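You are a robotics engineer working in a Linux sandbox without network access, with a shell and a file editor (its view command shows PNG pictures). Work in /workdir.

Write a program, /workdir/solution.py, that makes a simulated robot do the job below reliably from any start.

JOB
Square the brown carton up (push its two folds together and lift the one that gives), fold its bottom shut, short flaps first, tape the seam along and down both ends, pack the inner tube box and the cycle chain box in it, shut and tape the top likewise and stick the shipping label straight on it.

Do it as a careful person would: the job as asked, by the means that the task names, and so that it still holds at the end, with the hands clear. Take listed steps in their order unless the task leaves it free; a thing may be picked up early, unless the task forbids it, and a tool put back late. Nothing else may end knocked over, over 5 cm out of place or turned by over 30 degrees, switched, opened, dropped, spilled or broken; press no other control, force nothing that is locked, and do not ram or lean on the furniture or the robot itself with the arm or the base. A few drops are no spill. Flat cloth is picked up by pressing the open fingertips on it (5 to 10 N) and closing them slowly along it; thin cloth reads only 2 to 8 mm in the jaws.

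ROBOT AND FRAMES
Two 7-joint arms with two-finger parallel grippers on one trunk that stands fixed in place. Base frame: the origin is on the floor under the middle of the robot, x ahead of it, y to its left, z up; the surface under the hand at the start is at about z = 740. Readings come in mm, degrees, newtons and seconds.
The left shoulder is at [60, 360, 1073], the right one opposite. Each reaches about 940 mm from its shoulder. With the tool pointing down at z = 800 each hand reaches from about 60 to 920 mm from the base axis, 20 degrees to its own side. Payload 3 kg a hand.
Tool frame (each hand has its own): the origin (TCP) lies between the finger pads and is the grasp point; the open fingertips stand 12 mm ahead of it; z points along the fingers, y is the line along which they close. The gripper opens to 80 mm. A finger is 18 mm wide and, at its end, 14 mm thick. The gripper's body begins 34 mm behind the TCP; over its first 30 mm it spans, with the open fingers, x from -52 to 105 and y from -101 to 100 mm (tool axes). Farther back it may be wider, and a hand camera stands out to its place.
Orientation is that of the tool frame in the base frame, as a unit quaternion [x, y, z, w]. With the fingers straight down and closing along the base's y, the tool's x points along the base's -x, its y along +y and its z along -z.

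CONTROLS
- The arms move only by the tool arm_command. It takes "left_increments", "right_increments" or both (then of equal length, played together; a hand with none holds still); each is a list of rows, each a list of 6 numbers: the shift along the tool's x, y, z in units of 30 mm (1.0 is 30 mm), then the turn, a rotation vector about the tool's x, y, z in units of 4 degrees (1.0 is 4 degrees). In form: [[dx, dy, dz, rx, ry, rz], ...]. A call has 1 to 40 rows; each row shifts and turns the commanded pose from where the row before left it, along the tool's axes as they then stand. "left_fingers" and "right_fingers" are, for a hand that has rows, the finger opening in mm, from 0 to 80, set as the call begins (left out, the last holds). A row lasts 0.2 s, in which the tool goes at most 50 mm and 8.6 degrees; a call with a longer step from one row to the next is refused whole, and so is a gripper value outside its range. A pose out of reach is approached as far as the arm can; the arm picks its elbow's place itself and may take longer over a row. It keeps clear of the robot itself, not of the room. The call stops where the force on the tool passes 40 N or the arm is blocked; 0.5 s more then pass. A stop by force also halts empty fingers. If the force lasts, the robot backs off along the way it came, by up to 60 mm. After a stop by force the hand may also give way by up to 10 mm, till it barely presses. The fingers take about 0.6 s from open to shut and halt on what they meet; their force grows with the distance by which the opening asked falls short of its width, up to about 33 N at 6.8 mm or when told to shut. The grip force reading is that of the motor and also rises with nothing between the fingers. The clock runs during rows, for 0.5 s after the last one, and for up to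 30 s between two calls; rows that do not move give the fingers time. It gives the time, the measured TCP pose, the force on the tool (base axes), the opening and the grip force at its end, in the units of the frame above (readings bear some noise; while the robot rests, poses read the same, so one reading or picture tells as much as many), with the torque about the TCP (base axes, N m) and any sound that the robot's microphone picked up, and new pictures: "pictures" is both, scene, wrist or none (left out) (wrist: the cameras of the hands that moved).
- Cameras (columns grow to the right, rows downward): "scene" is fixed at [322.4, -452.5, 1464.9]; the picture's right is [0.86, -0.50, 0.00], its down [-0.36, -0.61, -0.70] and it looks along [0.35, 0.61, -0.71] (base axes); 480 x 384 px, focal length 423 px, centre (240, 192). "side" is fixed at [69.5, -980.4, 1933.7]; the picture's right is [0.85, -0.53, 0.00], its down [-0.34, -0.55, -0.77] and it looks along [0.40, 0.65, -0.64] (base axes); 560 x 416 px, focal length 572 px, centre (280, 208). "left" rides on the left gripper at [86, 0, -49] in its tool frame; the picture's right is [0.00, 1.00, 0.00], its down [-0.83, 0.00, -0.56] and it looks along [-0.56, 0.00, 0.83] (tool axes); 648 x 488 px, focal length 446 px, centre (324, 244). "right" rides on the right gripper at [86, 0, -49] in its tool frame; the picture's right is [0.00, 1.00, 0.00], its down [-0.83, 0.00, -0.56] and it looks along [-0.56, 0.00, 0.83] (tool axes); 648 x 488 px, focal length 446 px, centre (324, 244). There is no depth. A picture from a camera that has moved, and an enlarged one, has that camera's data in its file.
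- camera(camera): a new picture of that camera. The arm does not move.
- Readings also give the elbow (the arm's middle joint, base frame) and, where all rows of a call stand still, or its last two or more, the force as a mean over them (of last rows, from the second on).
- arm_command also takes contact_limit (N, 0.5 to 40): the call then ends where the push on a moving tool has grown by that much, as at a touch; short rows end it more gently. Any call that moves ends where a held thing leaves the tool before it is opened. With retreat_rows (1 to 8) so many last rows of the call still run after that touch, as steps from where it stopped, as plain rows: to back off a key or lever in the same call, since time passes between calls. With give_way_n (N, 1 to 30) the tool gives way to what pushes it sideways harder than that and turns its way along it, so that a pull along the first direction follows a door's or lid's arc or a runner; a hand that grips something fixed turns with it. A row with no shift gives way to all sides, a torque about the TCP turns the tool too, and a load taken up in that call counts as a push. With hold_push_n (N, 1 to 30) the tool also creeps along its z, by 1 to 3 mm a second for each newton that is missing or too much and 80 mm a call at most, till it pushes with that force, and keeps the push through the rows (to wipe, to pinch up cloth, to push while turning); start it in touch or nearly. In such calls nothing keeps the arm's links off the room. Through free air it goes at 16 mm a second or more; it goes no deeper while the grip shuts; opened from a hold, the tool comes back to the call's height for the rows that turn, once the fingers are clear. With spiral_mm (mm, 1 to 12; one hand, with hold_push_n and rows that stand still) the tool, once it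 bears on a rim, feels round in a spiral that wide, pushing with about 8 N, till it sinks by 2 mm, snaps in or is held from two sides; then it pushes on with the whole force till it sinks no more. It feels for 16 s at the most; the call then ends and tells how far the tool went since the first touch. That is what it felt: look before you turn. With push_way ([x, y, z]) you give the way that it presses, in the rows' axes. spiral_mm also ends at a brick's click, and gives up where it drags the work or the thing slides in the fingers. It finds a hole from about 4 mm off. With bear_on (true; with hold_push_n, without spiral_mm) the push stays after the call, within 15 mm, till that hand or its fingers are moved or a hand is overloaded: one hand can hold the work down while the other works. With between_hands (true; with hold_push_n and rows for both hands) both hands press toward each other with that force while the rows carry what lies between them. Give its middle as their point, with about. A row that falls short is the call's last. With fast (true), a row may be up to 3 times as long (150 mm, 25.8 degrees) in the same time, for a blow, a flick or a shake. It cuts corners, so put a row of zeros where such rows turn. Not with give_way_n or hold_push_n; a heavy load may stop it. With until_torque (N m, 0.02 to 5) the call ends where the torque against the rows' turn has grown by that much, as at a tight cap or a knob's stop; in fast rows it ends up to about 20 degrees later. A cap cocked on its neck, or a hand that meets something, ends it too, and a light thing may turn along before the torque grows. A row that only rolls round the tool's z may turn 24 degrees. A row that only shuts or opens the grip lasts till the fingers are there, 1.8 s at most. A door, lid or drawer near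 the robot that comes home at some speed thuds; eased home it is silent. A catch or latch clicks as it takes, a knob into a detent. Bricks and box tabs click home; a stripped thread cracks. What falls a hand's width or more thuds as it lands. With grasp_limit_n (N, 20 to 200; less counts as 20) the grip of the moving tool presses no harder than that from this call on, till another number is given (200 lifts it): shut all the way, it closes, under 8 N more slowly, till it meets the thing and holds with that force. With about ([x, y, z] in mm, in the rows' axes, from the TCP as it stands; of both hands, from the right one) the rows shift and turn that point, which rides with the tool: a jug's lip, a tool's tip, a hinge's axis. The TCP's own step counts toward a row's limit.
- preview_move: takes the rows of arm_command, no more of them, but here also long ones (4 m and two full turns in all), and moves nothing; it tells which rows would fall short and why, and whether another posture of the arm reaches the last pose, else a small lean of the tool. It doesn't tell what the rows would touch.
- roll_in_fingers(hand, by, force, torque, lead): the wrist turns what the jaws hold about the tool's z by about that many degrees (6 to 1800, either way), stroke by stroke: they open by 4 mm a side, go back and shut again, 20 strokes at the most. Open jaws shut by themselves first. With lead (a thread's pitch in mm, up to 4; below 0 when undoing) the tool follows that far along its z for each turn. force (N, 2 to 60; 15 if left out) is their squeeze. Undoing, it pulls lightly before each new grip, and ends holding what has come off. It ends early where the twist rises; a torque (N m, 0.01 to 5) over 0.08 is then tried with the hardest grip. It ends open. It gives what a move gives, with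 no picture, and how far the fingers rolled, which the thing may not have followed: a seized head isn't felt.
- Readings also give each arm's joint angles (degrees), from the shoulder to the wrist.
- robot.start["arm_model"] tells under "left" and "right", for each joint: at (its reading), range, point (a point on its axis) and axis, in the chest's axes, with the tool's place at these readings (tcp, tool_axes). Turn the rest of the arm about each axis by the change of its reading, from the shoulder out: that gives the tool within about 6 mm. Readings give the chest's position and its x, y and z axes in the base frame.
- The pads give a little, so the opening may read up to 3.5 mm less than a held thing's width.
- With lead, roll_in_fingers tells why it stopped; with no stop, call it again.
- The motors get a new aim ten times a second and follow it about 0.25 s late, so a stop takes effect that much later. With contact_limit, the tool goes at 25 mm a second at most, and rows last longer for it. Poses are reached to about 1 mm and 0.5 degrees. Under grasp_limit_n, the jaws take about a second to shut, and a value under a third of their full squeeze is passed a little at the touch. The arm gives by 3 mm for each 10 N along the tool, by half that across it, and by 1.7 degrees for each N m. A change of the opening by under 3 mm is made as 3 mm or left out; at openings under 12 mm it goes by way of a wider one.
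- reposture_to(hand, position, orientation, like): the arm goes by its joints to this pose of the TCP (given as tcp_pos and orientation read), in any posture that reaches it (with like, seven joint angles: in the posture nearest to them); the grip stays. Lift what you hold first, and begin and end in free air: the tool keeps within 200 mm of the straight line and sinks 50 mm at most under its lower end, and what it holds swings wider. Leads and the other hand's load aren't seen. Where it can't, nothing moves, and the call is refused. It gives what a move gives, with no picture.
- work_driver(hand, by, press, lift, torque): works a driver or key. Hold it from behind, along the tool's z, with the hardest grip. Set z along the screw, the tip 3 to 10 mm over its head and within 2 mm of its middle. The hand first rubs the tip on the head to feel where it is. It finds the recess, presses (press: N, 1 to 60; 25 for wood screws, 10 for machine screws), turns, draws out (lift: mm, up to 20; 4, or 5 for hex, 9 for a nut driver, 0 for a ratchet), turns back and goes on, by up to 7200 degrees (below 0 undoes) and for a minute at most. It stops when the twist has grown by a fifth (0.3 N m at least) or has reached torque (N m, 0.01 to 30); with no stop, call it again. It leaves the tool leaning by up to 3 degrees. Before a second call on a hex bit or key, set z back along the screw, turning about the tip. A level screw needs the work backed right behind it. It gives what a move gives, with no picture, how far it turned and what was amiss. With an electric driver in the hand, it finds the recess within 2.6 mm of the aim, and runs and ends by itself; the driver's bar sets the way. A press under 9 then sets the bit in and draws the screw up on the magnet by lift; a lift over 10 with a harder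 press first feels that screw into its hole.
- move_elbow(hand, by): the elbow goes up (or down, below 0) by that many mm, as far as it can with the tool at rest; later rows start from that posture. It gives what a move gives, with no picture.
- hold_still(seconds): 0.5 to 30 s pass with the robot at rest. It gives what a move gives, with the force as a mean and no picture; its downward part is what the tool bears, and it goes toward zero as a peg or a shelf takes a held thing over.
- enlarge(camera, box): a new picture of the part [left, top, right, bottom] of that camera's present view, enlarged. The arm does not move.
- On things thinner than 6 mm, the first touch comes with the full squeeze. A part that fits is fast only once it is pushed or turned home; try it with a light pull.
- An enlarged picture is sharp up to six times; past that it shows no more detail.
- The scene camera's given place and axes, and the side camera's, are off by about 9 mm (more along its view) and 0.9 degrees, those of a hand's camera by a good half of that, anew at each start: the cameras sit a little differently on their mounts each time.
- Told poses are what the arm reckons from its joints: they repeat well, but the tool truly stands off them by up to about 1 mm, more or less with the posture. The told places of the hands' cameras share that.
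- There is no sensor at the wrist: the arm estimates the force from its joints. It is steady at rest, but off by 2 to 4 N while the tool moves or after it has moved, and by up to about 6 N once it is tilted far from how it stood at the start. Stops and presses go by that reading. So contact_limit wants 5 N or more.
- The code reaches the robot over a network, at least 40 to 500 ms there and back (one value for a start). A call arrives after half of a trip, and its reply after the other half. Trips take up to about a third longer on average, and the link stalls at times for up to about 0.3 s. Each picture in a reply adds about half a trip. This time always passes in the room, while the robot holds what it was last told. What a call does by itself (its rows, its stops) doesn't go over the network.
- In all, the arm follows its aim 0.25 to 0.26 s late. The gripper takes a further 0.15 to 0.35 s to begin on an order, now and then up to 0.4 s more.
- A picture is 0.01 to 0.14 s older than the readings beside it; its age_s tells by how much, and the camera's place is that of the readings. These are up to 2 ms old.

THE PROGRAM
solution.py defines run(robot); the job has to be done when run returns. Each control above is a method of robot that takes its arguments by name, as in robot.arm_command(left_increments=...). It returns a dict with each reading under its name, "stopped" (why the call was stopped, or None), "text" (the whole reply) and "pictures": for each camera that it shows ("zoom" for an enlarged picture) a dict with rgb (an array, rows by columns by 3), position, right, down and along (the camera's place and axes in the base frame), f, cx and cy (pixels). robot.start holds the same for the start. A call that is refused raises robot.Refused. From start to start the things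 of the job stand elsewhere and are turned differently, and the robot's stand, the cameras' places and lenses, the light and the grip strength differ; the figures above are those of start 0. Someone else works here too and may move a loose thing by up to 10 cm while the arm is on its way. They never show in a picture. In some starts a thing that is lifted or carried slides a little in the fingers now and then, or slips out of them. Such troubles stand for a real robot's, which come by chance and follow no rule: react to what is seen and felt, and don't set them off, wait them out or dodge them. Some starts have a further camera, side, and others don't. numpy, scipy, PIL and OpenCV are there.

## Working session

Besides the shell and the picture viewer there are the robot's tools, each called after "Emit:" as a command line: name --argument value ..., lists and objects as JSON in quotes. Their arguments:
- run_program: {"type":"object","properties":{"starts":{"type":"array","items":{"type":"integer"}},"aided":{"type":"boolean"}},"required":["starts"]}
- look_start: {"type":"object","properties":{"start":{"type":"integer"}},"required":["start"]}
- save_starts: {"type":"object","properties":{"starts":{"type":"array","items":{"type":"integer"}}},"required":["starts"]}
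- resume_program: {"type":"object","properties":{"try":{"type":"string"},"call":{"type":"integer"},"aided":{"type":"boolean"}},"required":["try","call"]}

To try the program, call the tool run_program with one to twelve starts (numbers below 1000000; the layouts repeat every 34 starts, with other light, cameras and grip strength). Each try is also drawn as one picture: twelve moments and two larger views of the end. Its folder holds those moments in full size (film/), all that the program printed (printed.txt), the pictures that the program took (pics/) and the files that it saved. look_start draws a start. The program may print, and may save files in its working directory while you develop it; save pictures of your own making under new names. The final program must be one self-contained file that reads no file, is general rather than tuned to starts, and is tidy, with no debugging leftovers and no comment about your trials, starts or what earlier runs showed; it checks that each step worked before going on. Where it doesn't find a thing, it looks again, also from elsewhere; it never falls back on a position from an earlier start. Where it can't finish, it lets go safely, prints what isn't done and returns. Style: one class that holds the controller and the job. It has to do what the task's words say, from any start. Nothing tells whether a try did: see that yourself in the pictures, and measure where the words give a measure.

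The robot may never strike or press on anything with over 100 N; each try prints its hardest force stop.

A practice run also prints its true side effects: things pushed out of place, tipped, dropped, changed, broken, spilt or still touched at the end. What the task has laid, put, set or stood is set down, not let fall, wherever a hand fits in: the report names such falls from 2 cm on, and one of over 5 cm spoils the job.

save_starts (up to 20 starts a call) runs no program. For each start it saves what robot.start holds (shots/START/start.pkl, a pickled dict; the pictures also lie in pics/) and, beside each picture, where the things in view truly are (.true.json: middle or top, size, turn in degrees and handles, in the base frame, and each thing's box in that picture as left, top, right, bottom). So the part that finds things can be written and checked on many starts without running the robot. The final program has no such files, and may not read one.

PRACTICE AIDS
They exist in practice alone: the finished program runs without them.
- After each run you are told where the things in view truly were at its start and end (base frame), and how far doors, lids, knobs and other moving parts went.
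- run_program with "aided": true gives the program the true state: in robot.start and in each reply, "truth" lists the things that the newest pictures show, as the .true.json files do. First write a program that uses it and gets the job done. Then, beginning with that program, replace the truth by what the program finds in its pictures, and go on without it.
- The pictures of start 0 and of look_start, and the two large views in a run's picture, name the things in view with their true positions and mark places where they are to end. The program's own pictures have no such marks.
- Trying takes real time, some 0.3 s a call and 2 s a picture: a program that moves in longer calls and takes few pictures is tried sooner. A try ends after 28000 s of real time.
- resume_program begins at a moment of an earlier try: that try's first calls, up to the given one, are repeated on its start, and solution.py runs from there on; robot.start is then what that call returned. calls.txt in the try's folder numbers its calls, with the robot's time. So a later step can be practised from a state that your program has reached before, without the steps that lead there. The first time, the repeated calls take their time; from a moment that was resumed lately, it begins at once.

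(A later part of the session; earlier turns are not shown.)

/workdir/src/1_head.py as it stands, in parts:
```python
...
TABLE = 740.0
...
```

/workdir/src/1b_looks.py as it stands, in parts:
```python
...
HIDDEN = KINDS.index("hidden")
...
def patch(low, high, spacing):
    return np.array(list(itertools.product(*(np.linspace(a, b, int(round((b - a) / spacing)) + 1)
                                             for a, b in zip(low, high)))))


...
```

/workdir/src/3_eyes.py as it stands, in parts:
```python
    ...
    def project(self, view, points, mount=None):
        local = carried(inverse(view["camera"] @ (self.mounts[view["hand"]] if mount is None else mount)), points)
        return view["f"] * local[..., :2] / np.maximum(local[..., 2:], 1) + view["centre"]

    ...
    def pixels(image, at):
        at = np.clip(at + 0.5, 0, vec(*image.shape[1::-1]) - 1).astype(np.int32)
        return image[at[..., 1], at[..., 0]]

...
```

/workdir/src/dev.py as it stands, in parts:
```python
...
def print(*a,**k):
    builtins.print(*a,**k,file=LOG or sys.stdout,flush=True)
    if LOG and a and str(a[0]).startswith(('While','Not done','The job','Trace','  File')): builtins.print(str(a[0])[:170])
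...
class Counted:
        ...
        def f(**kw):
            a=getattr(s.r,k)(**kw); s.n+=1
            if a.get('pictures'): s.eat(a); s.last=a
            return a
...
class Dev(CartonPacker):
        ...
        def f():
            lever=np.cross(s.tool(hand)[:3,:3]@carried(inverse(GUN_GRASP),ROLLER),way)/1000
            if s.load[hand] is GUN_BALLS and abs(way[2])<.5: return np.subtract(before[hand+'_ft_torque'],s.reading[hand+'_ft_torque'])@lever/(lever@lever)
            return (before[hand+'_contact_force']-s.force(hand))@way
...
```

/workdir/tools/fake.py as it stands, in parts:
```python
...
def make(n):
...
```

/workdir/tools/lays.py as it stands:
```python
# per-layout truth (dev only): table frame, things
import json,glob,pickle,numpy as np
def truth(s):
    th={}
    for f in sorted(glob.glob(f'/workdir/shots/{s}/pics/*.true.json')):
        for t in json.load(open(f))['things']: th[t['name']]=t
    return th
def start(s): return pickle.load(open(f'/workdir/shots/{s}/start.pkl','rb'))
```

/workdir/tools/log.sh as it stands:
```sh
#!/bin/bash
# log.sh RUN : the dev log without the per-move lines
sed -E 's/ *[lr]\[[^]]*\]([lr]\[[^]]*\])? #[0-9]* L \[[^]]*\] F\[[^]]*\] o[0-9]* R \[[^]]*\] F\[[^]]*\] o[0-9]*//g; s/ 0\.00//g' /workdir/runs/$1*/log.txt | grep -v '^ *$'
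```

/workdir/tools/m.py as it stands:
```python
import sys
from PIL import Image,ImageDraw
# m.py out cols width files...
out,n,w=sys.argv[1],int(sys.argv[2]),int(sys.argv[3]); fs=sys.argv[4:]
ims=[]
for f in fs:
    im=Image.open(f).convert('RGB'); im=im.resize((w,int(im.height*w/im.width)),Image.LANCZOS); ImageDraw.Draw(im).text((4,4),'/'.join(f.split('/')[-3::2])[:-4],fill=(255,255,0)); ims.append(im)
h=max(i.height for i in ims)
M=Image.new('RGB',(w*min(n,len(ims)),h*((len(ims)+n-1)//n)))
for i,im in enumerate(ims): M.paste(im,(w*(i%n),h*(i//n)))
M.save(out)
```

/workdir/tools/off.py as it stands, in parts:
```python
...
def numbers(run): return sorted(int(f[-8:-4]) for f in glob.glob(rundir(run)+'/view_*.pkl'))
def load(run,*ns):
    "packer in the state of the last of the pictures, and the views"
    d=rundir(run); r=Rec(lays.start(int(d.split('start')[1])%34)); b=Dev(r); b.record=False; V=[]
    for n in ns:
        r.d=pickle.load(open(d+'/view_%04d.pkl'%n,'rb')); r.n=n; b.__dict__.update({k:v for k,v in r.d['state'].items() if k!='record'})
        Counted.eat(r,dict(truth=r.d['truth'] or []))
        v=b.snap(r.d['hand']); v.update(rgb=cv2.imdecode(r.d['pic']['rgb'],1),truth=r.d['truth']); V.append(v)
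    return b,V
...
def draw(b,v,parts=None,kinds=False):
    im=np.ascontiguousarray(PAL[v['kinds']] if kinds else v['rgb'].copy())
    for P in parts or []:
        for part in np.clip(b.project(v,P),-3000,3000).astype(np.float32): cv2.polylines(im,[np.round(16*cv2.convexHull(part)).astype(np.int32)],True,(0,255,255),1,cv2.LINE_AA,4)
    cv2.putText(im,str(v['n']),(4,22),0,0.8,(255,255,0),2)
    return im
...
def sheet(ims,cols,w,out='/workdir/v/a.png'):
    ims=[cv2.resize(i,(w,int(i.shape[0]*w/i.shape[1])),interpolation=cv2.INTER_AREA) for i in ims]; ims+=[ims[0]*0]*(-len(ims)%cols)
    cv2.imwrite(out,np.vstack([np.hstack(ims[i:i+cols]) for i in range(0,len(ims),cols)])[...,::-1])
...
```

Emit:
run_program --starts '[24,46,51,61,35,38]' --aided true

```text
start 24: the program ran to its end; ended at 342 s after 120 calls; force stops 0; side effects: none; picture: runs/089_start24/film.png
truly, at the start (base frame, mm): brown carton middle [588.0, -319.0, 742.0], turned -58.0 degrees; inner tube box middle [739.0, -170.0, 764.0], turned -140.0 degrees; brown carton inside top [554.0, -340.0, 818.0], turned -58.0 degrees; cycle chain box middle [738.0, -43.0, 756.0], turned 21.0 degrees; shipping label middle [821.0, -228.0, 815.0], turned -141.0 degrees; brown carton left bottom flap middle [501.0, -331.0, 748.0], turned to 0.0 degrees (shut 90.0, open 0.0); brown carton front bottom flap middle [516.0, -363.0, 742.0], turned to 0.0 degrees (shut 90.0, open 0.0); brown carton left wall middle [569.0, -289.0, 748.0], turned to 2.0 degrees (shut 90.0, open 0.0); brown carton back bottom flap middle [596.0, -490.0, 751.0], turned to 0.0 degrees (shut 90.0, open 0.0); brown carton left top flap middle [637.0, -247.0, 748.0], turned to 0.0 degrees (shut 90.0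, open 0.0); red tape gun middle [367.0, -625.0, 769.0], turned -40.0 degrees; brown carton right bottom flap middle [618.0, -518.0, 744.0], turned to -0.0 degrees (shut 90.0, open 0.0); brown carton back wall middle [667.0, -446.0, 751.0], turned to 178.0 degrees (shut 90.0, open 0.0); brown carton front top flap middle [659.0, -275.0, 742.0], turned to 0.0 degrees (shut 90.0, open 0.0); brown carton back top flap middle [738.0, -402.0, 751.0], turned to 0.0 degrees (shut 90.0, open 0.0); label feeder middle [838.0, -248.0, 777.0], turned -141.0 degrees
truly, at the end (base frame, mm): brown carton middle [439.0, -430.0, 742.0], turned -122.0 degrees; inner tube box middle [739.0, -170.0, 764.0], turned -140.0 degrees; brown carton inside top [405.0, -409.0, 818.0], turned -122.0 degrees; cycle chain box middle [738.0, -43.0, 756.0], turned 21.0 degrees; shipping label middle [821.0, -228.0, 815.0], turned -141.0 degrees; brown carton back bottom flap middle [359.0, -400.0, 895.0], turned to 0.0 degrees (shut 90.0, open 0.0); brown carton back top flap middle [502.0, -487.0, 895.0], turned to 0.0 degrees (shut 90.0, open 0.0); brown carton back wall middle [431.0, -444.0, 895.0], turned to 96.3 degrees (shut 90.0, open 0.0); brown carton left bottom flap middle [425.0, -299.0, 818.0], turned to 0.0 degrees (shut 90.0, open 0.0); brown carton right top flap middle [444.0, -574.0, 818.0], turned to 0.0 degrees (shut 90.0, open 0.0); brown carton right wall middle [376.0, -532.0, 818.0], turned to 83.7 degrees (shut 90.0, open 0.0); brown carton left wall middle [493.0, -341.0, 818.0], turned to 83.7 degrees (shut 90.0, open 0.0); brown carton right bottom flap middle [308.0, -490.0, 818.0], turned to 0.0 degrees (shut 90.0, open 0.0); red tape gun middle [367.0, -625.0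, 769.0], turned -40.0 degrees; brown carton front bottom flap middle [368.0, -386.0, 742.0], turned to 0.0 degrees (shut 90.0, open 0.0); brown carton left top flap middle [561.0, -383.0, 818.0], turned to 0.0 degrees (shut 90.0, open 0.0)
truly, parts that move: brown carton left bottom flap turns from 90 (shut) to 0 (open) degrees: 0 at the start, 0 to 0 on the way, 0 at the end; brown carton front bottom flap turns from 90 (shut) to 0 (open) degrees: 0 at the start, 0 to 0.1 on the way, 0 at the end; brown carton left wall turns from 90 (shut) to 0 (open) degrees: 2 at the start, 2 to 135 on the way, 83.7 at the end; brown carton back bottom flap turns from 90 (shut) to 0 (open) degrees: 0 at the start, 0 to 0 on the way, 0 at the end; brown carton left top flap turns from 90 (shut) to 0 (open) degrees: 0 at the start, 0 to 0 on the way, 0 at the end; brown carton right bottom flap turns from 90 (shut) to 0 (open) degrees: -0 at the start, -0 to -0 on the way, 0 at the end; brown carton back wall turns from 90 (shut) to 0 (open) degrees: 178 at the start, 45 to 178 on the way, 96.3 at the end; brown carton front top flap turns from 90 (shut) to 0 (open) degrees: 0 at the start, 0 to 0.1 on the way, 0.1 at the end
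While standing the carton up, bottom uppermost, the arms find no way to stand the carton up; looking again.
While standing the carton up, bottom uppermost, the arms find no way to stand the carton up; looking again.
While standing the carton up, bottom uppermost, the arms find no way to stand the carton up; looking again.
While standing the carton up, bottom uppermost, the arms find no way to stand the carton up; looking again.
While standing the carton up, bottom uppermost, the arms find no way to stand the carton up; looking again.
While standing the carton up, bottom uppermost, the arms find no way to stand the carton up; looking again.
While standing the carton up, bottom uppermost, the arms find no way to stand the carton up; looking again.
While standing the carton up, bottom uppermost, the arms find no way to stand the carton up; looking again.
Not done: standing the carton up, bottom uppermost and what follows it (it failed again and again).

start 46: the program ran to its end; ended at 1412 s after 611 calls; force stops 0; side effects: none; picture: runs/089_start46/film.png
truly, at the start (base frame, mm): inner tube box middle [813.0, -99.0, 764.0], turned -138.0 degrees; brown carton inside top [653.0, -232.0, 818.0], turned -147.0 degrees; cycle chain box middle [762.0, -1.0, 756.0], turned 73.0 degrees; shipping label middle [926.0, -204.0, 815.0], turned -116.0 degrees; brown carton right bottom flap middle [476.0, -299.0, 744.0], turned to -0.0 degrees (shut 90.0, open 0.0); brown carton back bottom flap middle [504.0, -277.0, 751.0], turned to 0.0 degrees (shut 90.0, open 0.0); brown carton right wall middle [520.0, -366.0, 744.0], turned to 2.0 degrees (shut 90.0, open 0.0); brown carton back wall middle [549.0, -347.0, 751.0], turned to 178.0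 degrees (shut 90.0, open 0.0); brown carton right top flap middle [564.0, -433.0, 744.0], turned to -0.0 degrees (shut 90.0, open 0.0); brown carton back top flap middle [595.0, -417.0, 751.0], turned to 0.0 degrees (shut 90.0, open 0.0); red tape gun middle [438.0, -555.0, 769.0], turned -40.0 degrees; brown carton front bottom flap middle [629.0, -195.0, 742.0], turned to 0.0 degrees (shut 90.0, open 0.0); brown carton left bottom flap middle [661.0, -179.0, 748.0], turned to 0.0 degrees (shut 90.0, open 0.0); brown carton left wall middle [704.0, -246.0, 748.0], turned to 2.0 degrees (shut 90.0, open 0.0); brown carton front top flap middle [721.0, -335.0, 742.0], turned to 0.0 degrees (shut 90.0, open 0.0); brown carton left top flap middle [748.0, -313.0, 748.0], turned to 0.0 degrees (shut 90.0, open 0.0)
truly, at the end (base frame, mm): brown carton middle [626.0, -334.0, 787.0], turned 159.0 degrees; brown carton inside top [654.0, -262.0, 748.0], turned 159.0 degrees; cycle chain box middle [682.0, -275.0, 763.0], turned -111.0 degrees; shipping label middle [624.0, -283.0, 835.0], turned -111.0 degrees; brown carton right top flap middle [582.0, -234.0, 829.0], turned to 89.9 degrees (shut 90.0, open 0.0); brown carton right wall middle [546.0, -222.0, 787.0], turned to 87.7 degrees (shut 90.0, open 0.0); brown carton front top flap middle [640.0, -298.0, 833.0], turned to 90.3 degrees (shut 90.0, open 0.0); brown carton back top flap middle [662.0, -224.0, 833.0], turned to 90.2 degrees (shut 90.0, open 0.0); brown carton left top flap middle [719.0, -289.0, 829.0], turned to 89.9 degrees (shut 90.0, open 0.0); brown carton back wall middle [675.0, -188.0, 787.0], turned to 92.3 degrees (shut 90.0, open 0.0); brown carton left wall middle [755.0, -301.0, 787.0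], turned to 87.7 degrees (shut 90.0, open 0.0); brown carton back bottom flap middle [662.0, -224.0, 742.0], turned to 90.0 degrees (shut 90.0, open 0.0); brown carton front bottom flap middle [640.0, -298.0, 742.0], turned to 90.0 degrees (shut 90.0, open 0.0); red tape gun middle [438.0, -560.0, 769.0], turned -41.0 degrees; brown carton left bottom flap middle [719.0, -289.0, 745.0], turned to 89.7 degrees (shut 90.0, open 0.0)
truly, parts that move: brown carton right bottom flap turns from 90 (shut) to 0 (open) degrees: -0 at the start, -0 to 115.6 on the way, 89.7 at the end; brown carton back bottom flap turns from 90 (shut) to 0 (open) degrees: 0 at the start, -2 to 90.3 on the way, 90 at the end; brown carton right wall turns from 90 (shut) to 0 (open) degrees: 2 at the start, 2 to 135 on the way, 87.7 at the end; brown carton back wall turns from 90 (shut) to 0 (open) degrees: 178 at the start, 45 to 178 on the way, 92.3 at the end; brown carton right top flap turns from 90 (shut) to 0 (open) degrees: -0 at the start, -0 to 114.6 on the way, 89.9 at the end; brown carton back top flap turns from 90 (shut) to 0 (open) degrees: 0 at the start, -2.3 to 90.3 on the way, 90.2 at the end; brown carton front bottom flap turns from 90 (shut) to 0 (open) degrees: 0 at the start, -0.4 to 90.3 on the way, 90 at the end; brown carton left bottom flap turns from 90 (shut) to 0 (open) degrees: 0 at the start, 0 to 116 on the way, 89.7 at the end
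The job is done.

start 51: the program ran to its end; ended at 644 s after 308 calls; force stops 0; side effects: none; picture: runs/089_start51/film.png
truly, at the start (base frame, mm): brown carton middle [591.0, 168.0, 742.0], turned -86.0 degrees; inner tube box middle [437.0, 460.0, 764.0], turned 1.0 degrees; brown carton inside top [551.0, 165.0, 818.0], turned -86.0 degrees; cycle chain box middle [408.0, 349.0, 756.0], turned -47.0 degrees; shipping label middle [564.0, 443.0, 815.0], turned -84.0 degrees; brown carton back bottom flap middle [518.0, 12.0, 751.0], turned to 0.0 degrees (shut 90.0, open 0.0); brown carton front bottom flap middle [507.0, 162.0, 742.0], turned to 0.0 degrees (shut 90.0, open 0.0); brown carton left bottom flap middle [508.0, 197.0, 748.0], turned to 0.0 degrees (shut 90.0, open 0.0); brown carton back wall middle [601.0, 18.0, 751.0], turned to 178.0 degrees (shut 90.0, open 0.0); brown carton left wall middle [588.0, 203.0, 748.0], turned to 2.0 degrees (shut 90.0, open 0.0); label feeder middle [590.0, 446.0, 777.0], turned -84.0 degrees; brown carton back top flap middle [685.0, 24.0, 751.0], turned to 0.0 degrees (shut 90.0, open 0.0); red tape gun middle [552.0, -233.0, 769.0], turned 5.0 degrees
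truly, at the end (base frame, mm): inner tube box middle [437.0, 460.0, 764.0], turned 1.0 degrees; brown carton inside top [527.0, 62.0, 901.0], turned 172.0 degrees; cycle chain box middle [408.0, 349.0, 756.0], turned -47.0 degrees; shipping label middle [564.0, 443.0, 815.0], turned -84.0 degrees; brown carton back bottom flap middle [527.0, 15.0, 930.0], turned to 53.0 degrees (shut 90.0, open 0.0); brown carton back wall middle [522.0, -15.0, 861.0], turned to 87.6 degrees (shut 90.0, open 0.0); brown carton left bottom flap middle [603.0, 49.0, 904.0], turned to 88.8 degrees (shut 90.0, open 0.0); ball ring middle [613.0, -495.0, 750.0], turned -90.0 degrees; brown carton left wall middle [641.0, 45.0, 861.0], turned to 92.4 degrees (shut 90.0, open 0.0); axle nut middle [613.0, -415.0, 744.0], turned -90.0 degrees; hub cone middle [539.0, -416.0, 747.0], turned -90.0 degrees; sliding clutch middle [523.0, -510.0, 749.0], turned -65.0 degrees; red tape gun middle [592.0, -311.0, 769.0], turned 42.0 degrees; brown carton back top flap middle [523.0, -14.0, 778.0], turned to 1.5 degrees (shut 90.0, open 0.0); gear ring middle [548.0, -595.0, 760.0], turned -120.0 degrees; sprocket driver middle [643.0, -595.0, 754.0], turned -90.0 degrees
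truly, parts that move: brown carton back bottom flap turns from 90 (shut) to 0 (open) degrees: 0 at the start, -2 to 90.3 on the way, 53 at the end; brown carton front bottom flap turns from 90 (shut) to 0 (open) degrees: 0 at the start, -0.8 to 90.3 on the way, 52.5 at the end; brown carton left bottom flap turns from 90 (shut) to 0 (open) degrees: 0 at the start, 0 to 115.7 on the way, 88.8 at the end; brown carton back wall turns from 90 (shut) to 0 (open) degrees: 178 at the start, 45 to 178 on the way, 87.6 at the end; brown carton left wall turns from 90 (shut) to 0 (open) degrees: 2 at the start, 2 to 135 on the way, 92.4 at the end; brown carton back top flap turns from 90 (shut) to 0 (open) degrees: 0 at the start, 0 to 2.1 on the way, 1.5 at the end; brown carton left top flap turns from 90 (shut) to 0 (open) degrees: 0 at the start, 0 to 0 on the way, 0 at the end; brown carton front top flap turns from 90 (shut) to 0 (open) degrees: 0 at the start, -0.3 to 2.4 on the way, 0.6 at the end
While taping the bottom, a move fell short: stopped in row 5 (right hand): the held thing left the tool; the commanded pose is now the measured one; looking again.
While taping the bottom, a move through the air was stopped: stopped (right hand): the held thing left the tool; the commanded pose is now the measured one; looking again
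While putting the tape gun back, the arms find no way to take the tape gun; looking again.
While putting the tape gun back, the arms find no way to take the tape gun; looking again.
While putting the tape gun back, the arms find no way to take the tape gun; looking again.
While putting the tape gun back, the arms find no way to take the tape gun; looking again.
While putting the tape gun back, the arms find no way to take the tape gun; looking again.
While putting the tape gun back, the arms find no way to take the tape gun; looking again.
While putting the tape gun back, the arms find no way to take the tape gun; looking again.
Not done: putting the tape gun back and what follows it (it failed again and again).

start 61: the program ran to its end; ended at 412 s after 134 calls; force stops 8, the hardest at 262 N; side effects: none; picture: runs/089_start61/film.png
truly, at the start (base frame, mm): brown carton middle [671.0, -368.0, 742.0], turned -127.0 degrees; inner tube box middle [775.0, -56.0, 764.0], turned -166.0 degrees; brown carton inside top [640.0, -344.0, 818.0], turned -127.0 degrees; cycle chain box middle [641.0, -112.0, 756.0], turned 58.0 degrees; shipping label middle [841.0, -168.0, 815.0], turned -136.0 degrees; brown carton back bottom flap middle [514.0, -437.0, 751.0], turned to 0.0 degrees (shut 90.0, open 0.0); brown carton back wall middle [581.0, -488.0, 751.0], turned to 178.0 degrees (shut 90.0, open 0.0); brown carton front bottom flap middle [604.0, -317.0, 742.0], turned to 0.0 degrees (shut 90.0, open 0.0); brown carton left bottom flap middle [629.0, -292.0, 748.0], turned to 0.0 degrees (shut 90.0, open 0.0); brown carton back top flap middle [647.0, -538.0, 751.0], turned to 0.0 degrees (shut 90.0, open 0.0); red tape gun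 middle [367.0, -625.0, 769.0], turned -40.0 degrees; brown carton left wall middle [692.0, -340.0, 748.0], turned to 2.0 degrees (shut 90.0, open 0.0); brown carton front top flap middle [738.0, -419.0, 742.0], turned to 0.0 degrees (shut 90.0, open 0.0); brown carton left top flap middle [756.0, -388.0, 748.0], turned to 0.0 degrees (shut 90.0, open 0.0)
truly, at the end (base frame, mm): brown carton middle [431.0, -434.0, 742.0], turned -127.0 degrees; inner tube box middle [775.0, -56.0, 764.0], turned -166.0 degrees; cycle chain box middle [641.0, -112.0, 756.0], turned 58.0 degrees; shipping label middle [841.0, -168.0, 815.0], turned -136.0 degrees; brown carton back bottom flap middle [359.0, -390.0, 895.0], turned to 0.1 degrees (shut 90.0, open 0.0); brown carton left bottom flap middle [432.0, -300.0, 819.0], turned to -0.0 degrees (shut 90.0, open 0.0); brown carton back wall middle [426.0, -441.0, 895.0], turned to 93.3 degrees (shut 90.0, open 0.0); brown carton back top flap middle [492.0, -491.0, 895.0], turned to 0.0 degrees (shut 90.0, open 0.0); brown carton left wall middle [496.0, -348.0, 819.0], turned to 86.7 degrees (shut 90.0, open 0.0); brown carton right wall middle [361.0, -527.0, 818.0], turned to 86.7 degrees (shut 90.0, open 0.0); brown carton right top flap middle [424.0, -575.0, 818.0], turned to 0.1 degrees (shut 90.0, open 0.0); brown carton right bottom flap middle [297.0, -478.0, 818.0], turned to 0.0 degrees (shut 90.0, open 0.0); brown carton left top flap middle [559.0, -397.0, 819.0], turned to -0.0 degrees (shut 90.0, open 0.0); red tape gun middle [367.0, -625.0, 769.0], turned -40.0 degrees; brown carton front bottom flap middle [364.0, -383.0, 743.0], turned to 1.2 degrees (shut 90.0, open 0.0)
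truly, parts that move: brown carton back bottom flap turns from 90 (shut) to 0 (open) degrees: 0 at the start, 0 to 0.1 on the way, 0.1 at the end; brown carton back wall turns from 90 (shut) to 0 (open) degrees: 178 at the start, 45 to 178 on the way, 93.3 at the end; brown carton front bottom flap turns from 90 (shut) to 0 (open) degrees: 0 at the start, 0 to 1.3 on the way, 1.2 at the end; brown carton left bottom flap turns from 90 (shut) to 0 (open) degrees: 0 at the start, 0 to 0 on the way, -0 at the end; brown carton back top flap turns from 90 (shut) to 0 (open) degrees: 0 at the start, 0 to 0 on the way, 0 at the end; brown carton left wall turns from 90 (shut) to 0 (open) degrees: 2 at the start, 2 to 135 on the way, 86.7 at the end; brown carton front top flap turns from 90 (shut) to 0 (open) degrees: 0 at the start, 0 to 0.5 on the way, 0.5 at the end; brown carton left top flap turns from 90 (shut) to 0 (open) degrees: 0 at the start, 0 to 0 on the way, -0 at the end
While standing the carton up, bottom uppermost, a move through the air was stopped: stopped (left hand): the force on the tool passed its limit at 206 N (the readings are
While standing the carton up, bottom uppermost, a move through the air was stopped: stopped (left hand): the force on the tool passed its limit at 131 N (the readings are
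While standing the carton up, bottom uppermost, a move through the air was stopped: stopped (left hand): the force on the tool passed its limit at 110 N (the readings are
While standing the carton up, bottom uppermost, a move through the air was stopped: stopped (left hand): the force on the tool passed its limit at 116 N (the readings are
While standing the carton up, bottom uppermost, a move through the air was stopped: stopped (left hand): the force on the tool passed its limit at 193 N (the readings are
While standing the carton up, bottom uppermost, a move through the air was stopped: stopped (left hand): the force on the tool passed its limit at 178 N (the readings are
While standing the carton up, bottom uppermost, a move through the air was stopped: stopped (left hand): the force on the tool passed its limit at 158 N (the readings are
While standing the carton up, bottom uppermost, a move through the air was stopped: stopped (left hand): the force on the tool passed its limit at 262 N (the readings are
Not done: standing the carton up, bottom uppermost and what follows it (it failed again and again).

start 35: the program ran to its end; ended at 1452 s after 677 calls; force stops 0; side effects: none; picture: runs/089_start35/film.png
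truly, at the start (base frame, mm): brown carton middle [546.0, 135.0, 742.0], turned -93.0 degrees; inner tube box middle [513.0, 367.0, 764.0], turned 94.0 degrees; brown carton inside top [507.0, 137.0, 818.0], turned -93.0 degrees; cycle chain box middle [408.0, 386.0, 756.0], turned -106.0 degrees; shipping label middle [659.0, 435.0, 815.0], turned -119.0 degrees; brown carton back bottom flap middle [455.0, -10.0, 751.0], turned to 0.0 degrees (shut 90.0, open 0.0); brown carton right bottom flap middle [457.0, -46.0, 744.0], turned to -0.0 degrees (shut 90.0, open 0.0); brown carton front bottom flap middle [463.0, 139.0, 742.0], turned to 0.0 degrees (shut 90.0, open 0.0); brown carton left bottom flap middle [468.0, 174.0, 748.0], turned to 0.0 degrees (shut 90.0, open 0.0); brown carton back wall middle [539.0, -15.0, 751.0], turned to 178.0 degrees (shut 90.0, open 0.0); brown carton right wall middle [537.0, -50.0, 744.0], turned to 2.0 degrees (shut 90.0, open 0.0); brown carton left wall middle [548.0, 170.0, 748.0], turned to 2.0 degrees (shut 90.0, open 0.0); brown carton back top flap middle [622.0, -19.0, 751.0], turned to 0.0 degrees (shut 90.0, open 0.0); brown carton front top flap middle [630.0, 131.0, 742.0], turned to 0.0 degrees (shut 90.0, open 0.0); brown carton left top flap middle [628.0, 166.0, 748.0], turned to 0.0 degrees (shut 90.0, open 0.0); red tape gun middle [552.0, -233.0, 769.0], turned 5.0 degrees
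truly, at the end (base frame, mm): brown carton middle [538.0, 102.0, 787.0], turned -60.0 degrees; inner tube box middle [487.0, 41.0, 770.0], turned 32.0 degrees; brown carton inside top [472.0, 64.0, 748.0], turned -60.0 degrees; cycle chain box middle [458.0, 97.0, 763.0], turned 31.0 degrees; shipping label middle [433.0, 67.0, 835.0], turned -150.0 degrees; brown carton right top flap middle [509.0, -3.0, 829.0], turned to 89.9 degrees (shut 90.0, open 0.0); brown carton back top flap middle [441.0, 39.0, 833.0], turned to 90.2 degrees (shut 90.0, open 0.0); brown carton right wall middle [529.0, -36.0, 787.0], turned to 87.7 degrees (shut 90.0, open 0.0); brown carton left top flap middle [437.0, 126.0, 829.0], turned to 89.9 degrees (shut 90.0, open 0.0); brown carton back wall middle [408.0, 20.0, 787.0], turned to 92.3 degrees (shut 90.0, open 0.0); brown carton front top flap middle [505.0, 83.0, 833.0], turned to 90.2 degrees (shut 90.0, open 0.0); red tape gun middle [554.0, -239.0, 769.0], turned 5.0 degrees; brown carton left wall middle [417.0, 158.0, 787.0], turned to 87.7 degrees (shut 90.0, open 0.0); brown carton back bottom flap middle [441.0, 39.0, 742.0], turned to 90.0 degrees (shut 90.0, open 0.0); brown carton left bottom flap middle [437.0, 126.0, 745.0], turned to 89.7 degrees (shut 90.0, open 0.0); brown carton front bottom flap middle [505.0, 83.0, 742.0], turned to 90.0 degrees (shut 90.0, open 0.0)
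truly, parts that move: brown carton back bottom flap turns from 90 (shut) to 0 (open) degrees: 0 at the start, -2.3 to 90.3 on the way, 90 at the end; brown carton right bottom flap turns from 90 (shut) to 0 (open) degrees: -0 at the start, -0 to 115.9 on the way, 89.7 at the end; brown carton front bottom flap turns from 90 (shut) to 0 (open) degrees: 0 at the start, -0.2 to 90.3 on the way, 90 at the end; brown carton left bottom flap turns from 90 (shut) to 0 (open) degrees: 0 at the start, 0 to 115.7 on the way, 89.7 at the end; brown carton back wall turns from 90 (shut) to 0 (open) degrees: 178 at the start, 45 to 178 on the way, 92.3 at the end; brown carton right wall turns from 90 (shut) to 0 (open) degrees: 2 at the start, 2 to 135 on the way, 87.7 at the end; brown carton left wall turns from 90 (shut) to 0 (open) degrees: 2 at the start, 2 to 135 on the way, 87.7 at the end; brown carton back top flap turns from 90 (shut) to 0 (open) degrees: 0 at the start, -2 to 90.3 on the way, 90.2 at the end
While taking the label, a move fell short: stopped in row 3 (right hand): the held thing left the tool; the commanded pose is now the measured one; looking again.
The job is done.

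start 38: the program ran to its end; ended at 1385 s after 696 calls; force stops 0; side effects: none; picture: runs/089_start38/film.png
truly, at the start (base frame, mm): brown carton middle [575.0, 208.0, 742.0], turned -101.0 degrees; inner tube box middle [580.0, 471.0, 764.0], turned -32.0 degrees; brown carton inside top [536.0, 216.0, 818.0], turned -101.0 degrees; cycle chain box middle [452.0, 430.0, 756.0], turned -81.0 degrees; shipping label middle [705.0, 428.0, 815.0], turned -104.0 degrees; brown carton back top flap middle [630.0, 46.0, 751.0], turned to 0.0 degrees (shut 90.0, open 0.0); brown carton back wall middle [547.0, 61.0, 751.0], turned to 178.0 degrees (shut 90.0, open 0.0); brown carton right top flap middle [619.0, 12.0, 744.0], turned to -0.0 degrees (shut 90.0, open 0.0); brown carton right wall middle [541.0, 26.0, 744.0], turned to 2.0 degrees (shut 90.0, open 0.0); brown carton back bottom flap middle [465.0, 76.0, 751.0], turned to 0.0 degrees (shut 90.0, open 0.0); brown carton right bottom flap middle [462.0, 41.0, 744.0], turned to -0.0 degrees (shut 90.0, open 0.0); red tape gun middle [602.0, -183.0, 769.0], turned 5.0 degrees; brown carton front top flap middle [657.0, 193.0, 742.0], turned to 0.0 degrees (shut 90.0, open 0.0); brown carton left top flap middle [660.0, 228.0, 748.0], turned to 0.0 degrees (shut 90.0, open 0.0); brown carton left wall middle [581.0, 243.0, 748.0], turned to 2.0 degrees (shut 90.0, open 0.0); brown carton front bottom flap middle [492.0, 224.0, 742.0], turned to 0.0 degrees (shut 90.0, open 0.0)
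truly, at the end (base frame, mm): brown carton middle [574.0, 135.0, 787.0], turned -1.0 degrees; inner tube box middle [595.0, 59.0, 770.0], turned -86.0 degrees; brown carton inside top [572.0, 59.0, 748.0], turned -1.0 degrees; cycle chain box middle [537.0, 61.0, 763.0], turned -89.0 degrees; shipping label middle [550.0, 28.0, 835.0], turned -91.0 degrees; brown carton left top flap middle [496.0, 59.0, 829.0], turned to 89.9 degrees (shut 90.0, open 0.0); brown carton back top flap middle [565.0, 20.0, 833.0], turned to 90.2 degrees (shut 90.0, open 0.0); red tape gun middle [607.0, -183.0, 769.0], turned 2.0 degrees; brown carton back wall middle [564.0, -18.0, 787.0], turned to 87.6 degrees (shut 90.0, open 0.0); brown carton front top flap middle [573.0, 97.0, 833.0], turned to 90.2 degrees (shut 90.0, open 0.0); brown carton left wall middle [457.0, 61.0, 787.0], turned to 92.4 degrees (shut 90.0, open 0.0); brown carton right top flap middle [643.0, 59.0, 829.0], turned to 89.9 degrees (shut 90.0, open 0.0); brown carton left bottom flap middle [496.0, 59.0, 745.0], turned to 89.7 degrees (shut 90.0, open 0.0); brown carton back bottom flap middle [565.0, 20.0, 742.0], turned to 90.0 degrees (shut 90.0, open 0.0); brown carton right wall middle [681.0, 56.0, 787.0], turned to 92.4 degrees (shut 90.0, open 0.0); planet pinion middle [488.0, -365.0, 745.0], turned -76.0 degrees
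truly, parts that move: brown carton back top flap turns from 90 (shut) to 0 (open) degrees: 0 at the start, -2 to 90.3 on the way, 90.2 at the end; brown carton back wall turns from 90 (shut) to 0 (open) degrees: 178 at the start, 45 to 178 on the way, 87.6 at the end; brown carton right top flap turns from 90 (shut) to 0 (open) degrees: -0 at the start, -0 to 114.8 on the way, 89.9 at the end; brown carton right wall turns from 90 (shut) to 0 (open) degrees: 2 at the start, 2 to 135 on the way, 92.4 at the end; brown carton back bottom flap turns from 90 (shut) to 0 (open) degrees: 0 at the start, -1.9 to 90.3 on the way, 90 at the end; brown carton right bottom flap turns from 90 (shut) to 0 (open) degrees: -0 at the start, -0 to 116.1 on the way, 89.7 at the end; brown carton front top flap turns from 90 (shut) to 0 (open) degrees: 0 at the start, -0.3 to 90.3 on the way, 90.2 at the end; brown carton left top flap turns from 90 (shut) to 0 (open) degrees: 0 at the start, 0 to 116 on the way, 89.9 at the end
While packing the inner tube box, a move fell short: stopped in row 6 (left hand): the held thing left the tool; the commanded pose is now the measured one; looking again
While packing the cycle chain box, the cycle chain box is not where it was; looking again.
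While taping the top, a move fell short: stopped in row 3 (left hand): the held thing left the tool; the commanded pose is now the measured one; looking again.
The job is done.
```

```bash
cd /workdir; tools/log.sh 089_start24 | cut -c1-300 | sed -n '5,20p'; echo; tools/log.sh 089_start61 | cut -c1-330 | sed -n '5,16p'; sed -n '72,86p' runs/089_start61/calls.txt | cut -c1-250
```

```text
== squaring the carton #34 t47 cpu16
  slide the carton: 4/146 score 13 #38 {191/192}{96/99}
    C q0.94 on its side (496,-339|-121.6) sh 1 [ 0  1  0 -1]  err [-1.4 -0.6  1.9] lw=2 #53
== squaring the carton #53 t107 cpu37
  square the carton: 0/1 score 0 #55 {151/167}{153/153}
    C q0.90 on its side (436,-436|-121.7) sh 83 [-1  1  0  0]  err [-0.9 -0.4  0.3] lw=84 rw=84 #75
== standing the carton up, bottom uppermost #75 t176 cpu59
  FAILED stand the carton up [-54.8 -57.5 -99.  -99.  -99. ]
    right: | arm -54 q5 0@0/16 own -53@3 miss 7
While standing the carton up, bottom uppermost, the arms find no way to stand the carton up; looking again.
    C q0.89 on its side (435,-437|-121.6) sh 83 [-1  1  0  0]  err [-0.7  0.2  0.4] lw=84 rw=84 #81
== standing the carton up, bottom uppermost #81 t197 cpu76
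  FAILED stand the carton up [-76.5 -79.2 -99.  -99.  -99. ]
    right: | arm -75 q5 0@0/16 own -54@3 miss 9
While standing the carton up, bottom uppermost, the arms find no way to stand the carton up; looking again.
    C q0.84 on its side (436,-437|-121.8) sh 83 [-1  0  0  0]  err [-1.  -0.2  0.3] lw=84 rw=84 #87

== squaring the carton #34 t52 cpu17
  slide the carton: 289/290 score 19 #36 {103/104}
    C q0.96 on its side (497,-341|-127.2) sh 1 [ 1 -1  1  0]  err [1.7 0.1 1.2] lw=2 #49
== squaring the carton #49 t105 cpu45
  square the carton: 0/1 score 2 #53 {137/139}{107/108}
    C q0.92 on its side (427,-437|-127.5) sh 86 [ 1 -1  1 -1]  err [ 1.8 -1.   0.2] lw=87 rw=87 #73
== standing the carton up, bottom uppermost #73 t186 cpu73
  FAILED stand the carton up [  0.5  -0.1  -7.6 -19.9 -19.9]
    right: | arm 1 q4 1@3/16 own 6@4 miss 0
While standing the carton up, bottom uppermost, a move through the air was stopped: stopped (left hand): the force on the tool passed its limit at 206 N (the readings are from after the stop); the commanded pose is now the measured one; looking again.
    C q0.95 on its side (427,-436|-127.5) sh 87 [ 1 -1  1 -1]  err [ 1.6 -1.3  0.1] lw=87 rw=87 #81
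== standing the carton up, bottom uppermost #81 t216 cpu95
72 185.7 s hold_still
73 185.8 s camera
74 209.1 s reposture_to
75 210.4 s reposture_to
76 212.7 s reposture_to
77 213.7 s reposture_to
78 214.8 s hold_still
79 214.9 s camera
80 216.2 s hold_still
81 216.3 s camera
82 238.3 s reposture_to
83 239.8 s reposture_to
84 241.4 s reposture_to
85 242.7 s hold_still
86 242.8 s camera
```

```bash
cd /workdir && tools/log.sh 089_start51 | cut -c1-520 | sed -n '/taping the bottom/,$p' | head -32
```

```text
== taping the bottom #147 t392 cpu92
  turn the carton: 7/24 score 19 #150 {130/137}{115/115}
    C q0.96 standing (530,62|81.6) sh 93 [52 52 84 82]  err [-0.  -0.5  0.5] Kbf=53 fbf=52 lw=92 rw=92 #168
== taping the bottom #168 t442 cpu104
<tape  [ 1.2 -0.6] -0.0>  take the tape gun: 0/1 score 20 #177 {133/133}   !stop #183 L [554 -88 991] F[0 1 0] o44 R [ 521 -254  828] F[0 0 0] o0
[] [ 13.9  22.8  28.7 106.3   1.5  43.6 -51.2] [ 18.8  15.   -5.3 142.4   3.7  22.8   5.2]
While taping the bottom, a move fell short: stopped in row 5 (right hand): the held thing left the tool; the commanded pose is now the measured one; looking again.
    C q0.95 standing (530,61|81.8) sh 92 [52 52 83 75]  err [-0.2  0.1  0.5] Kbf=53 fbf=52 lw=92 rw=92 #191
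== putting the tape gun back #191 t482 cpu106
<tape  [ 0.9 -0.1] -0.1>
    C q0.88 standing (531,61|81.7) sh 92 [53 51 81 79]  err [-0.4  0.9  0.5] Kbf=53 fbf=52 lw=92 rw=92 #204
== taping the bottom #204 t501 cpu106
<tape  [ 0.5 -2.9] -0.7>  take the tape gun: 0/1 score 19 #216 {119/120}  FAILED tape the seam [14.3 14.3 14.2 14.2 14.2]
    left: | arm 20 q4 38@4/49 own 40@24 miss 0
    right: | arm 12 q5 13@41/49 own 71@41 miss 0
    pair 38 (np.int64(37), np.int64(12), np.int64(32))
While taping the bottom, a move through the air was stopped: stopped (right hand): the held thing left the tool; the commanded pose is now the measured one; looking again.
== putting the tape gun back #224 t543 cpu109
(gun [ -19.2  -56.8 -253.6])(gun [ -19.2  -56.8 -253.6])<tape  [ 1.  -0.1] 0.2>(gun [  52.3  -16.4 -253.1])(gun [  52.3  -16.4 -253. ])<tape  [ 0.9 -3. ] -0.8>  FAILED take the tape gun [-99.]
    right: table -29@2 | arm 19 q4 41@0/4 own 181@3 miss 0
While putting the tape gun back, the arms find no way to take the tape gun; looking again.
== putting the tape gun back #239 t566 cpu110
(gun [  57.7  -15.9 -253.3])(gun [  57.7  -15.9 -253.4])<tape  [1.  1.3] 0.6>(gun [  53.2  -19.  -253.5])(gun [  53.2  -19.  -253.5])<tape  [2.2 0.7] 0.5>  FAILED take the tape gun [-99.]
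    right: table -29@2 | arm 20 q4 40@0/4 own 181@2 miss 0
While putting the tape gun back, the arms find no way to take the tape gun; looking again.
== putting the tape gun back #252 t583 cpu110
(gun [  53.4  -18.5 -253.1])(gun [  53.4  -18.5 -253.1])<tape  [ 1.3 -1.3] 0.7>(gun [  54.1  -15.9 -253.3])(gun [  54.1  -15.9 -253.3])<tape  [ 1.2 -1.2] 0.6>  FAILED take the tape gun [-99.]
    right: table -29@2 | arm 20 q4 41@0/4 own 181@3 miss 0
While putting the tape gun back, the arms find no way to take the tape gun; looking again.
== putting the tape gun back #264 t597 cpu111
(gun [  54.1  -15.9 -253.3])(gun [  54.1  -15.9 -253.3])<tape  [ 1.2 -1.2] 0.6>(gun [  54.5  -16.9 -253.5])(gun [  54.5  -16.9 -253.5])<tape  [1.9 1. ] 0.6>  FAILED take the tape gun [-99.]
    right: table -29@2 | arm 20 q4 40@0/4 own 181@2 miss 0
```

View /workdir/runs/089_start61/film.png

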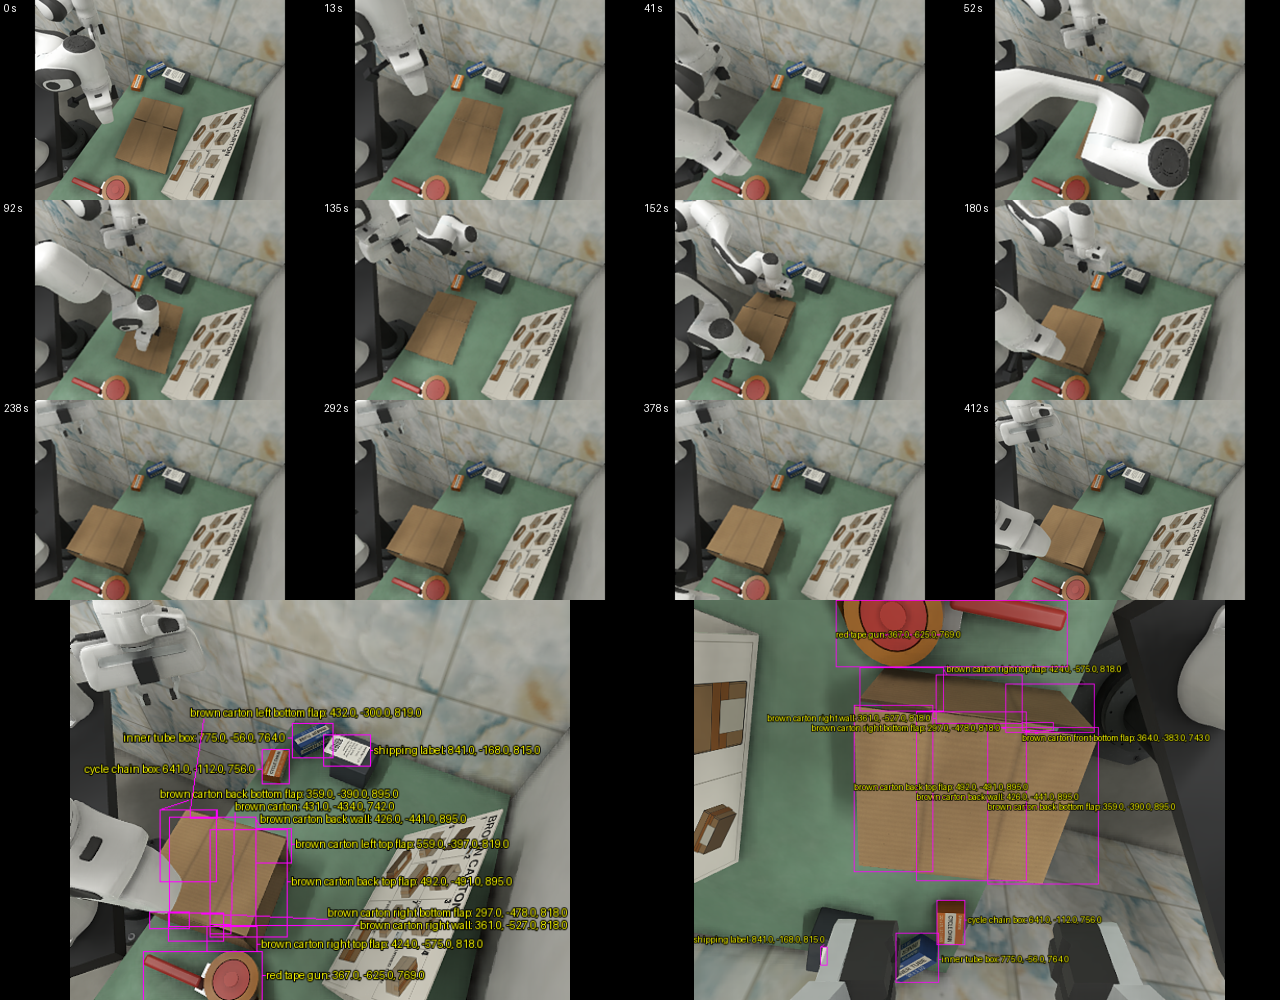

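```bash
cd /workdir && cat > /tmp/a.py <<'EOF'
import sys,pickle,builtins
sys.argv=['x']
exec(open('/workdir/tools/fake.py').read().split("if __name__")[0])
for run,n,ck in (('089_start61',27,73),('089_start24',24,75),('089_start46',12,None),('089_start51',17,147),('089_start35',1,None),('089_start38',4,None)):
    if ck is None: ck=sorted(int(f.split('_')[-1][:-4]) for f in glob.glob(f'/workdir/runs/{run}/ck_*'))[1]
    _,st,_=pickle.load(open(f'/workdir/runs/{run}/ck_{ck}.pkl','rb'))
    b=make(n)
    np.set_printoptions(precision=3)
    builtins.print(run,'edge',st['edge'],b.edge,'\n left',st['room']['left'],b.room['left'],'\n back',st['room']['back'],b.room['back'])
v=pickle.load(open('/workdir/runs/089_start61/view_0073.pkl','rb')); builtins.print({k:x for k,x in v['reading'].items() if 'tcp' in k or 'joint' in k})
v=pickle.load(open('/workdir/runs/089_start61/view_0079.pkl','rb')); builtins.print({k:x for k,x in v['reading'].items() if 'tcp' in k or 'joint' in k})
EOF
python3 /tmp/a.py; python3 tools/m.py /tmp/m.png 3 480 $(ls runs/089_start61/film/* | sed -n '8,10p'); ls runs/089_start61/film
```

```text
089_start61 edge [  0.584  -0.812   0.    441.354] [  0.707  -0.707   0.    487.45 ] 
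 left [[  -0.812   -0.584   -0.    -756.834]] [[  -0.707   -0.707   -0.    -583.566]] 
 back [[   -0.584     0.812    -0.    -1098.768]] [[   -0.707     0.707    -0.    -1182.45 ]]
089_start24 edge [  0.707  -0.707   0.    487.318] [  0.707  -0.707   0.    487.45 ] 
 left [[  -0.707   -0.707   -0.    -585.484]] [[  -0.707   -0.707   -0.    -583.566]] 
 back [[   -0.707     0.707    -0.    -1173.797]] [[   -0.707     0.707    -0.    -1182.45 ]]
089_start46 edge [  0.707  -0.707   0.    487.318] [  0.707  -0.707   0.    487.45 ] 
 left [[  -0.707   -0.707   -0.    -684.479]] [[  -0.707   -0.707   -0.    -682.561]] 
 back [[   -0.707     0.707    -0.    -1185.111]] [[   -0.707     0.707    -0.    -1182.45 ]]
089_start51 edge [  1.      0.013   0.    333.341] [  1.   0.   0. 338.] 
 left [[   0.013   -1.      -0.    -524.229]] [[  -0.   -1.   -0. -533.]] 
 back [[   -1.       -0.013    -0.    -1034.239]] [[   -1.    -0.    -0. -1033.]]
089_start35 edge [  1.   0.   0. 338.] [  1.   0.   0. 438.] 
 left [[  -0.   -1.   -0. -532.]] [[  -0.   -1.   -0. -533.]] 
 back [[   -1.    -0.    -0. -1032.]] [[   -1.    -0.    -0. -1133.]]
089_start38 edge [  1.      0.009   0.    386.429] [  1.   0.   0. 388.] 
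 left [[   0.009   -1.      -0.    -576.846]] [[  -0.   -1.   -0. -583.]] 
 back [[   -1.       -0.009    -0.    -1085.923]] [[   -1.    -0.    -0. -1083.]]
{'left_tcp_pos': [578.0, -181.1, 1132.5], 'left_joint angles': [27.9, 40.0, 25.5, 56.1, -1.6, 82.2, -72.4], 'right_tcp_pos': [305.7, -486.2, 1187.9], 'right_joint angles': [-8.6, -53.9, -12.0, 144.9, -9.8, 88.2, -45.4]}
{'left_tcp_pos': [426.5, -179.6, 1133.7], 'left_joint angles': [26.7, 10.8, 29.3, 100.7, 3.8, 57.5, -36.6], 'right_tcp_pos': [282.7, -519.5, 1189.3], 'right_joint angles': [-10.5, -55.6, -15.8, 144.7, -13.2, 89.7, -49.6]}
00_0s.png
01_13s.png
02_41s.png
03_52s.png
04_92s.png
05_135s.png
06_152s.png
07_180s.png
08_238s.png
09_292s.png
10_378s.png
11_412s.png
```

```bash
cd /workdir && cat tools/off.py | head -40; ls runs/089_start61/view_00[0-3]*; ls -d runs/*/ | wc -l; for d in runs/*/; do if [ -f $d/view_0004.pkl ]; then echo -n "$(basename $d) "; fi; done
```

```text
# offline harness: recorded view_NNNN.pkl -> views
import sys,glob,os,pickle,time
os.environ['OMP_NUM_THREADS']=os.environ['OPENBLAS_NUM_THREADS']='1'
sys.path.insert(0,'/workdir/tools')
import lays
exec(''.join(open(f).read() for f in sorted(glob.glob('/workdir/src/[0-9]*.py')))+open('/workdir/src/dev.py').read())
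class Rec:
    class Refused(Exception): pass
    def __init__(s,start): s.start=start; s.d=None; s.truth={}; s.n=0
    def hold_still(s,**k): return dict(s.d['reading'],text='')
    def camera(s,camera): return {'pictures':{camera:dict(s.d['pic'],rgb=cv2.imdecode(s.d['pic']['rgb'],1))}}
def rundir(run): return sorted(glob.glob('/workdir/runs/%s*'%(run if '_' in str(run) else '%03d_'%int(run))))[0]
def numbers(run): return sorted(int(f[-8:-4]) for f in glob.glob(rundir(run)+'/view_*.pkl'))
def load(run,*ns):
    "packer in the state of the last of the pictures, and the views"
    d=rundir(run); r=Rec(lays.start(int(d.split('start')[1])%34)); b=Dev(r); b.record=False; V=[]
    for n in ns:
        r.d=pickle.load(open(d+'/view_%04d.pkl'%n,'rb')); r.n=n; b.__dict__.update({k:v for k,v in r.d['state'].items() if k!='record'})
        Counted.eat(r,dict(truth=r.d['truth'] or []))
        v=b.snap(r.d['hand']); v.update(rgb=cv2.imdecode(r.d['pic']['rgb'],1),truth=r.d['truth']); V.append(v)
    return b,V
PAL=np.array([[40,120,40],[230,230,230],[170,120,60],[255,140,0],[230,0,0],[0,60,255],[20,20,20],[120,0,120],[255,255,0],[0,255,255]],np.uint8)
def draw(b,v,parts=None,kinds=False):
    im=np.ascontiguousarray(PAL[v['kinds']] if kinds else v['rgb'].copy())
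    for P in parts or []:
        for part in np.clip(b.project(v,P),-3000,3000).astype(np.float32): cv2.polylines(im,[np.round(16*cv2.convexHull(part)).astype(np.int32)],True,(0,255,255),1,cv2.LINE_AA,4)
    cv2.putText(im,str(v['n']),(4,22),0,0.8,(255,255,0),2)
    return im
def carton(b): return [carried(b.at['carton'],b.carton())]
def sheet(ims,cols,w,out='/workdir/v/a.png'):
    ims=[cv2.resize(i,(w,int(i.shape[0]*w/i.shape[1])),interpolation=cv2.INTER_AREA) for i in ims]; ims+=[ims[0]*0]*(-len(ims)%cols)
    cv2.imwrite(out,np.vstack([np.hstack(ims[i:i+cols]) for i in range(0,len(ims),cols)])[...,::-1])
if __name__=='__main__':
    # off.py run cols width n n n ...   (k suffix = class map)
    ims=[]
    for a in sys.argv[4:]:
        b,V=load(sys.argv[1],int(a.rstrip('kp'))); ims.append(draw(b,V[0],None if 'p' in a or 'carton' not in b.at else carton(b)+[carried(b.at[k],getattr(b,'looks',LOOKS)[k]['outline']) for k in b.things if k in LOOKS and k!='leaflet'],'k' in a))
    sheet(ims,int(sys.argv[2]),int(sys.argv[3]))
runs/089_start61/view_0005.pkl
runs/089_start61/view_0008.pkl
runs/089_start61/view_0011.pkl
runs/089_start61/view_0014.pkl
runs/089_start61/view_0017.pkl
runs/089_start61/view_0020.pkl
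runs/089_start61/view_0026.pkl
runs/089_start61/view_0028.pkl
runs/089_start61/view_0032.pkl
runs/089_start61/view_0034.pkl
runs/089_start61/view_0038.pkl
109
066_start9 067_start0 067_start9 069_start14 069_start17 069_start3 069_start5 081_start14 081_start17 081_start19 081_start3 081_start41 081_start5 089_start35 089_start38 089_start51 
```

```bash
cd /workdir && cat > /tmp/room.py <<'EOF'
exec(open('/workdir/tools/off.py').read().split("if __name__")[0])
ims=[]
for run in ('089_start61','089_start24','089_start46','089_start51'):
    ns=numbers(run); b,V=load(run,*ns[:10])
    ground = patch((0, -900, TABLE), (1500, 900, TABLE), 4).reshape(376, -1, 3)
    for vs in (V[:6],V):
        kinds = np.array([b.pixels(view["kinds"], b.project(view, ground)) for view in vs])
        green=(kinds==0).any(0); seen=(kinds!=HIDDEN).any(0)
        im=np.zeros(green.shape+(3,),np.uint8); im[seen]=(130,130,130); im[green]=(0,200,0); ims.append(np.ascontiguousarray(im[::-1,::-1]))
sheet(ims,4,330)
b,V=load('089_start61',*numbers('089_start61')[:6]); sheet([draw(b,v) for v in V]+[draw(b,v,None,True) for v in V],6,260,'/workdir/v/b.png')
EOF
python3 /tmp/room.py
```

```text
(no output)
```

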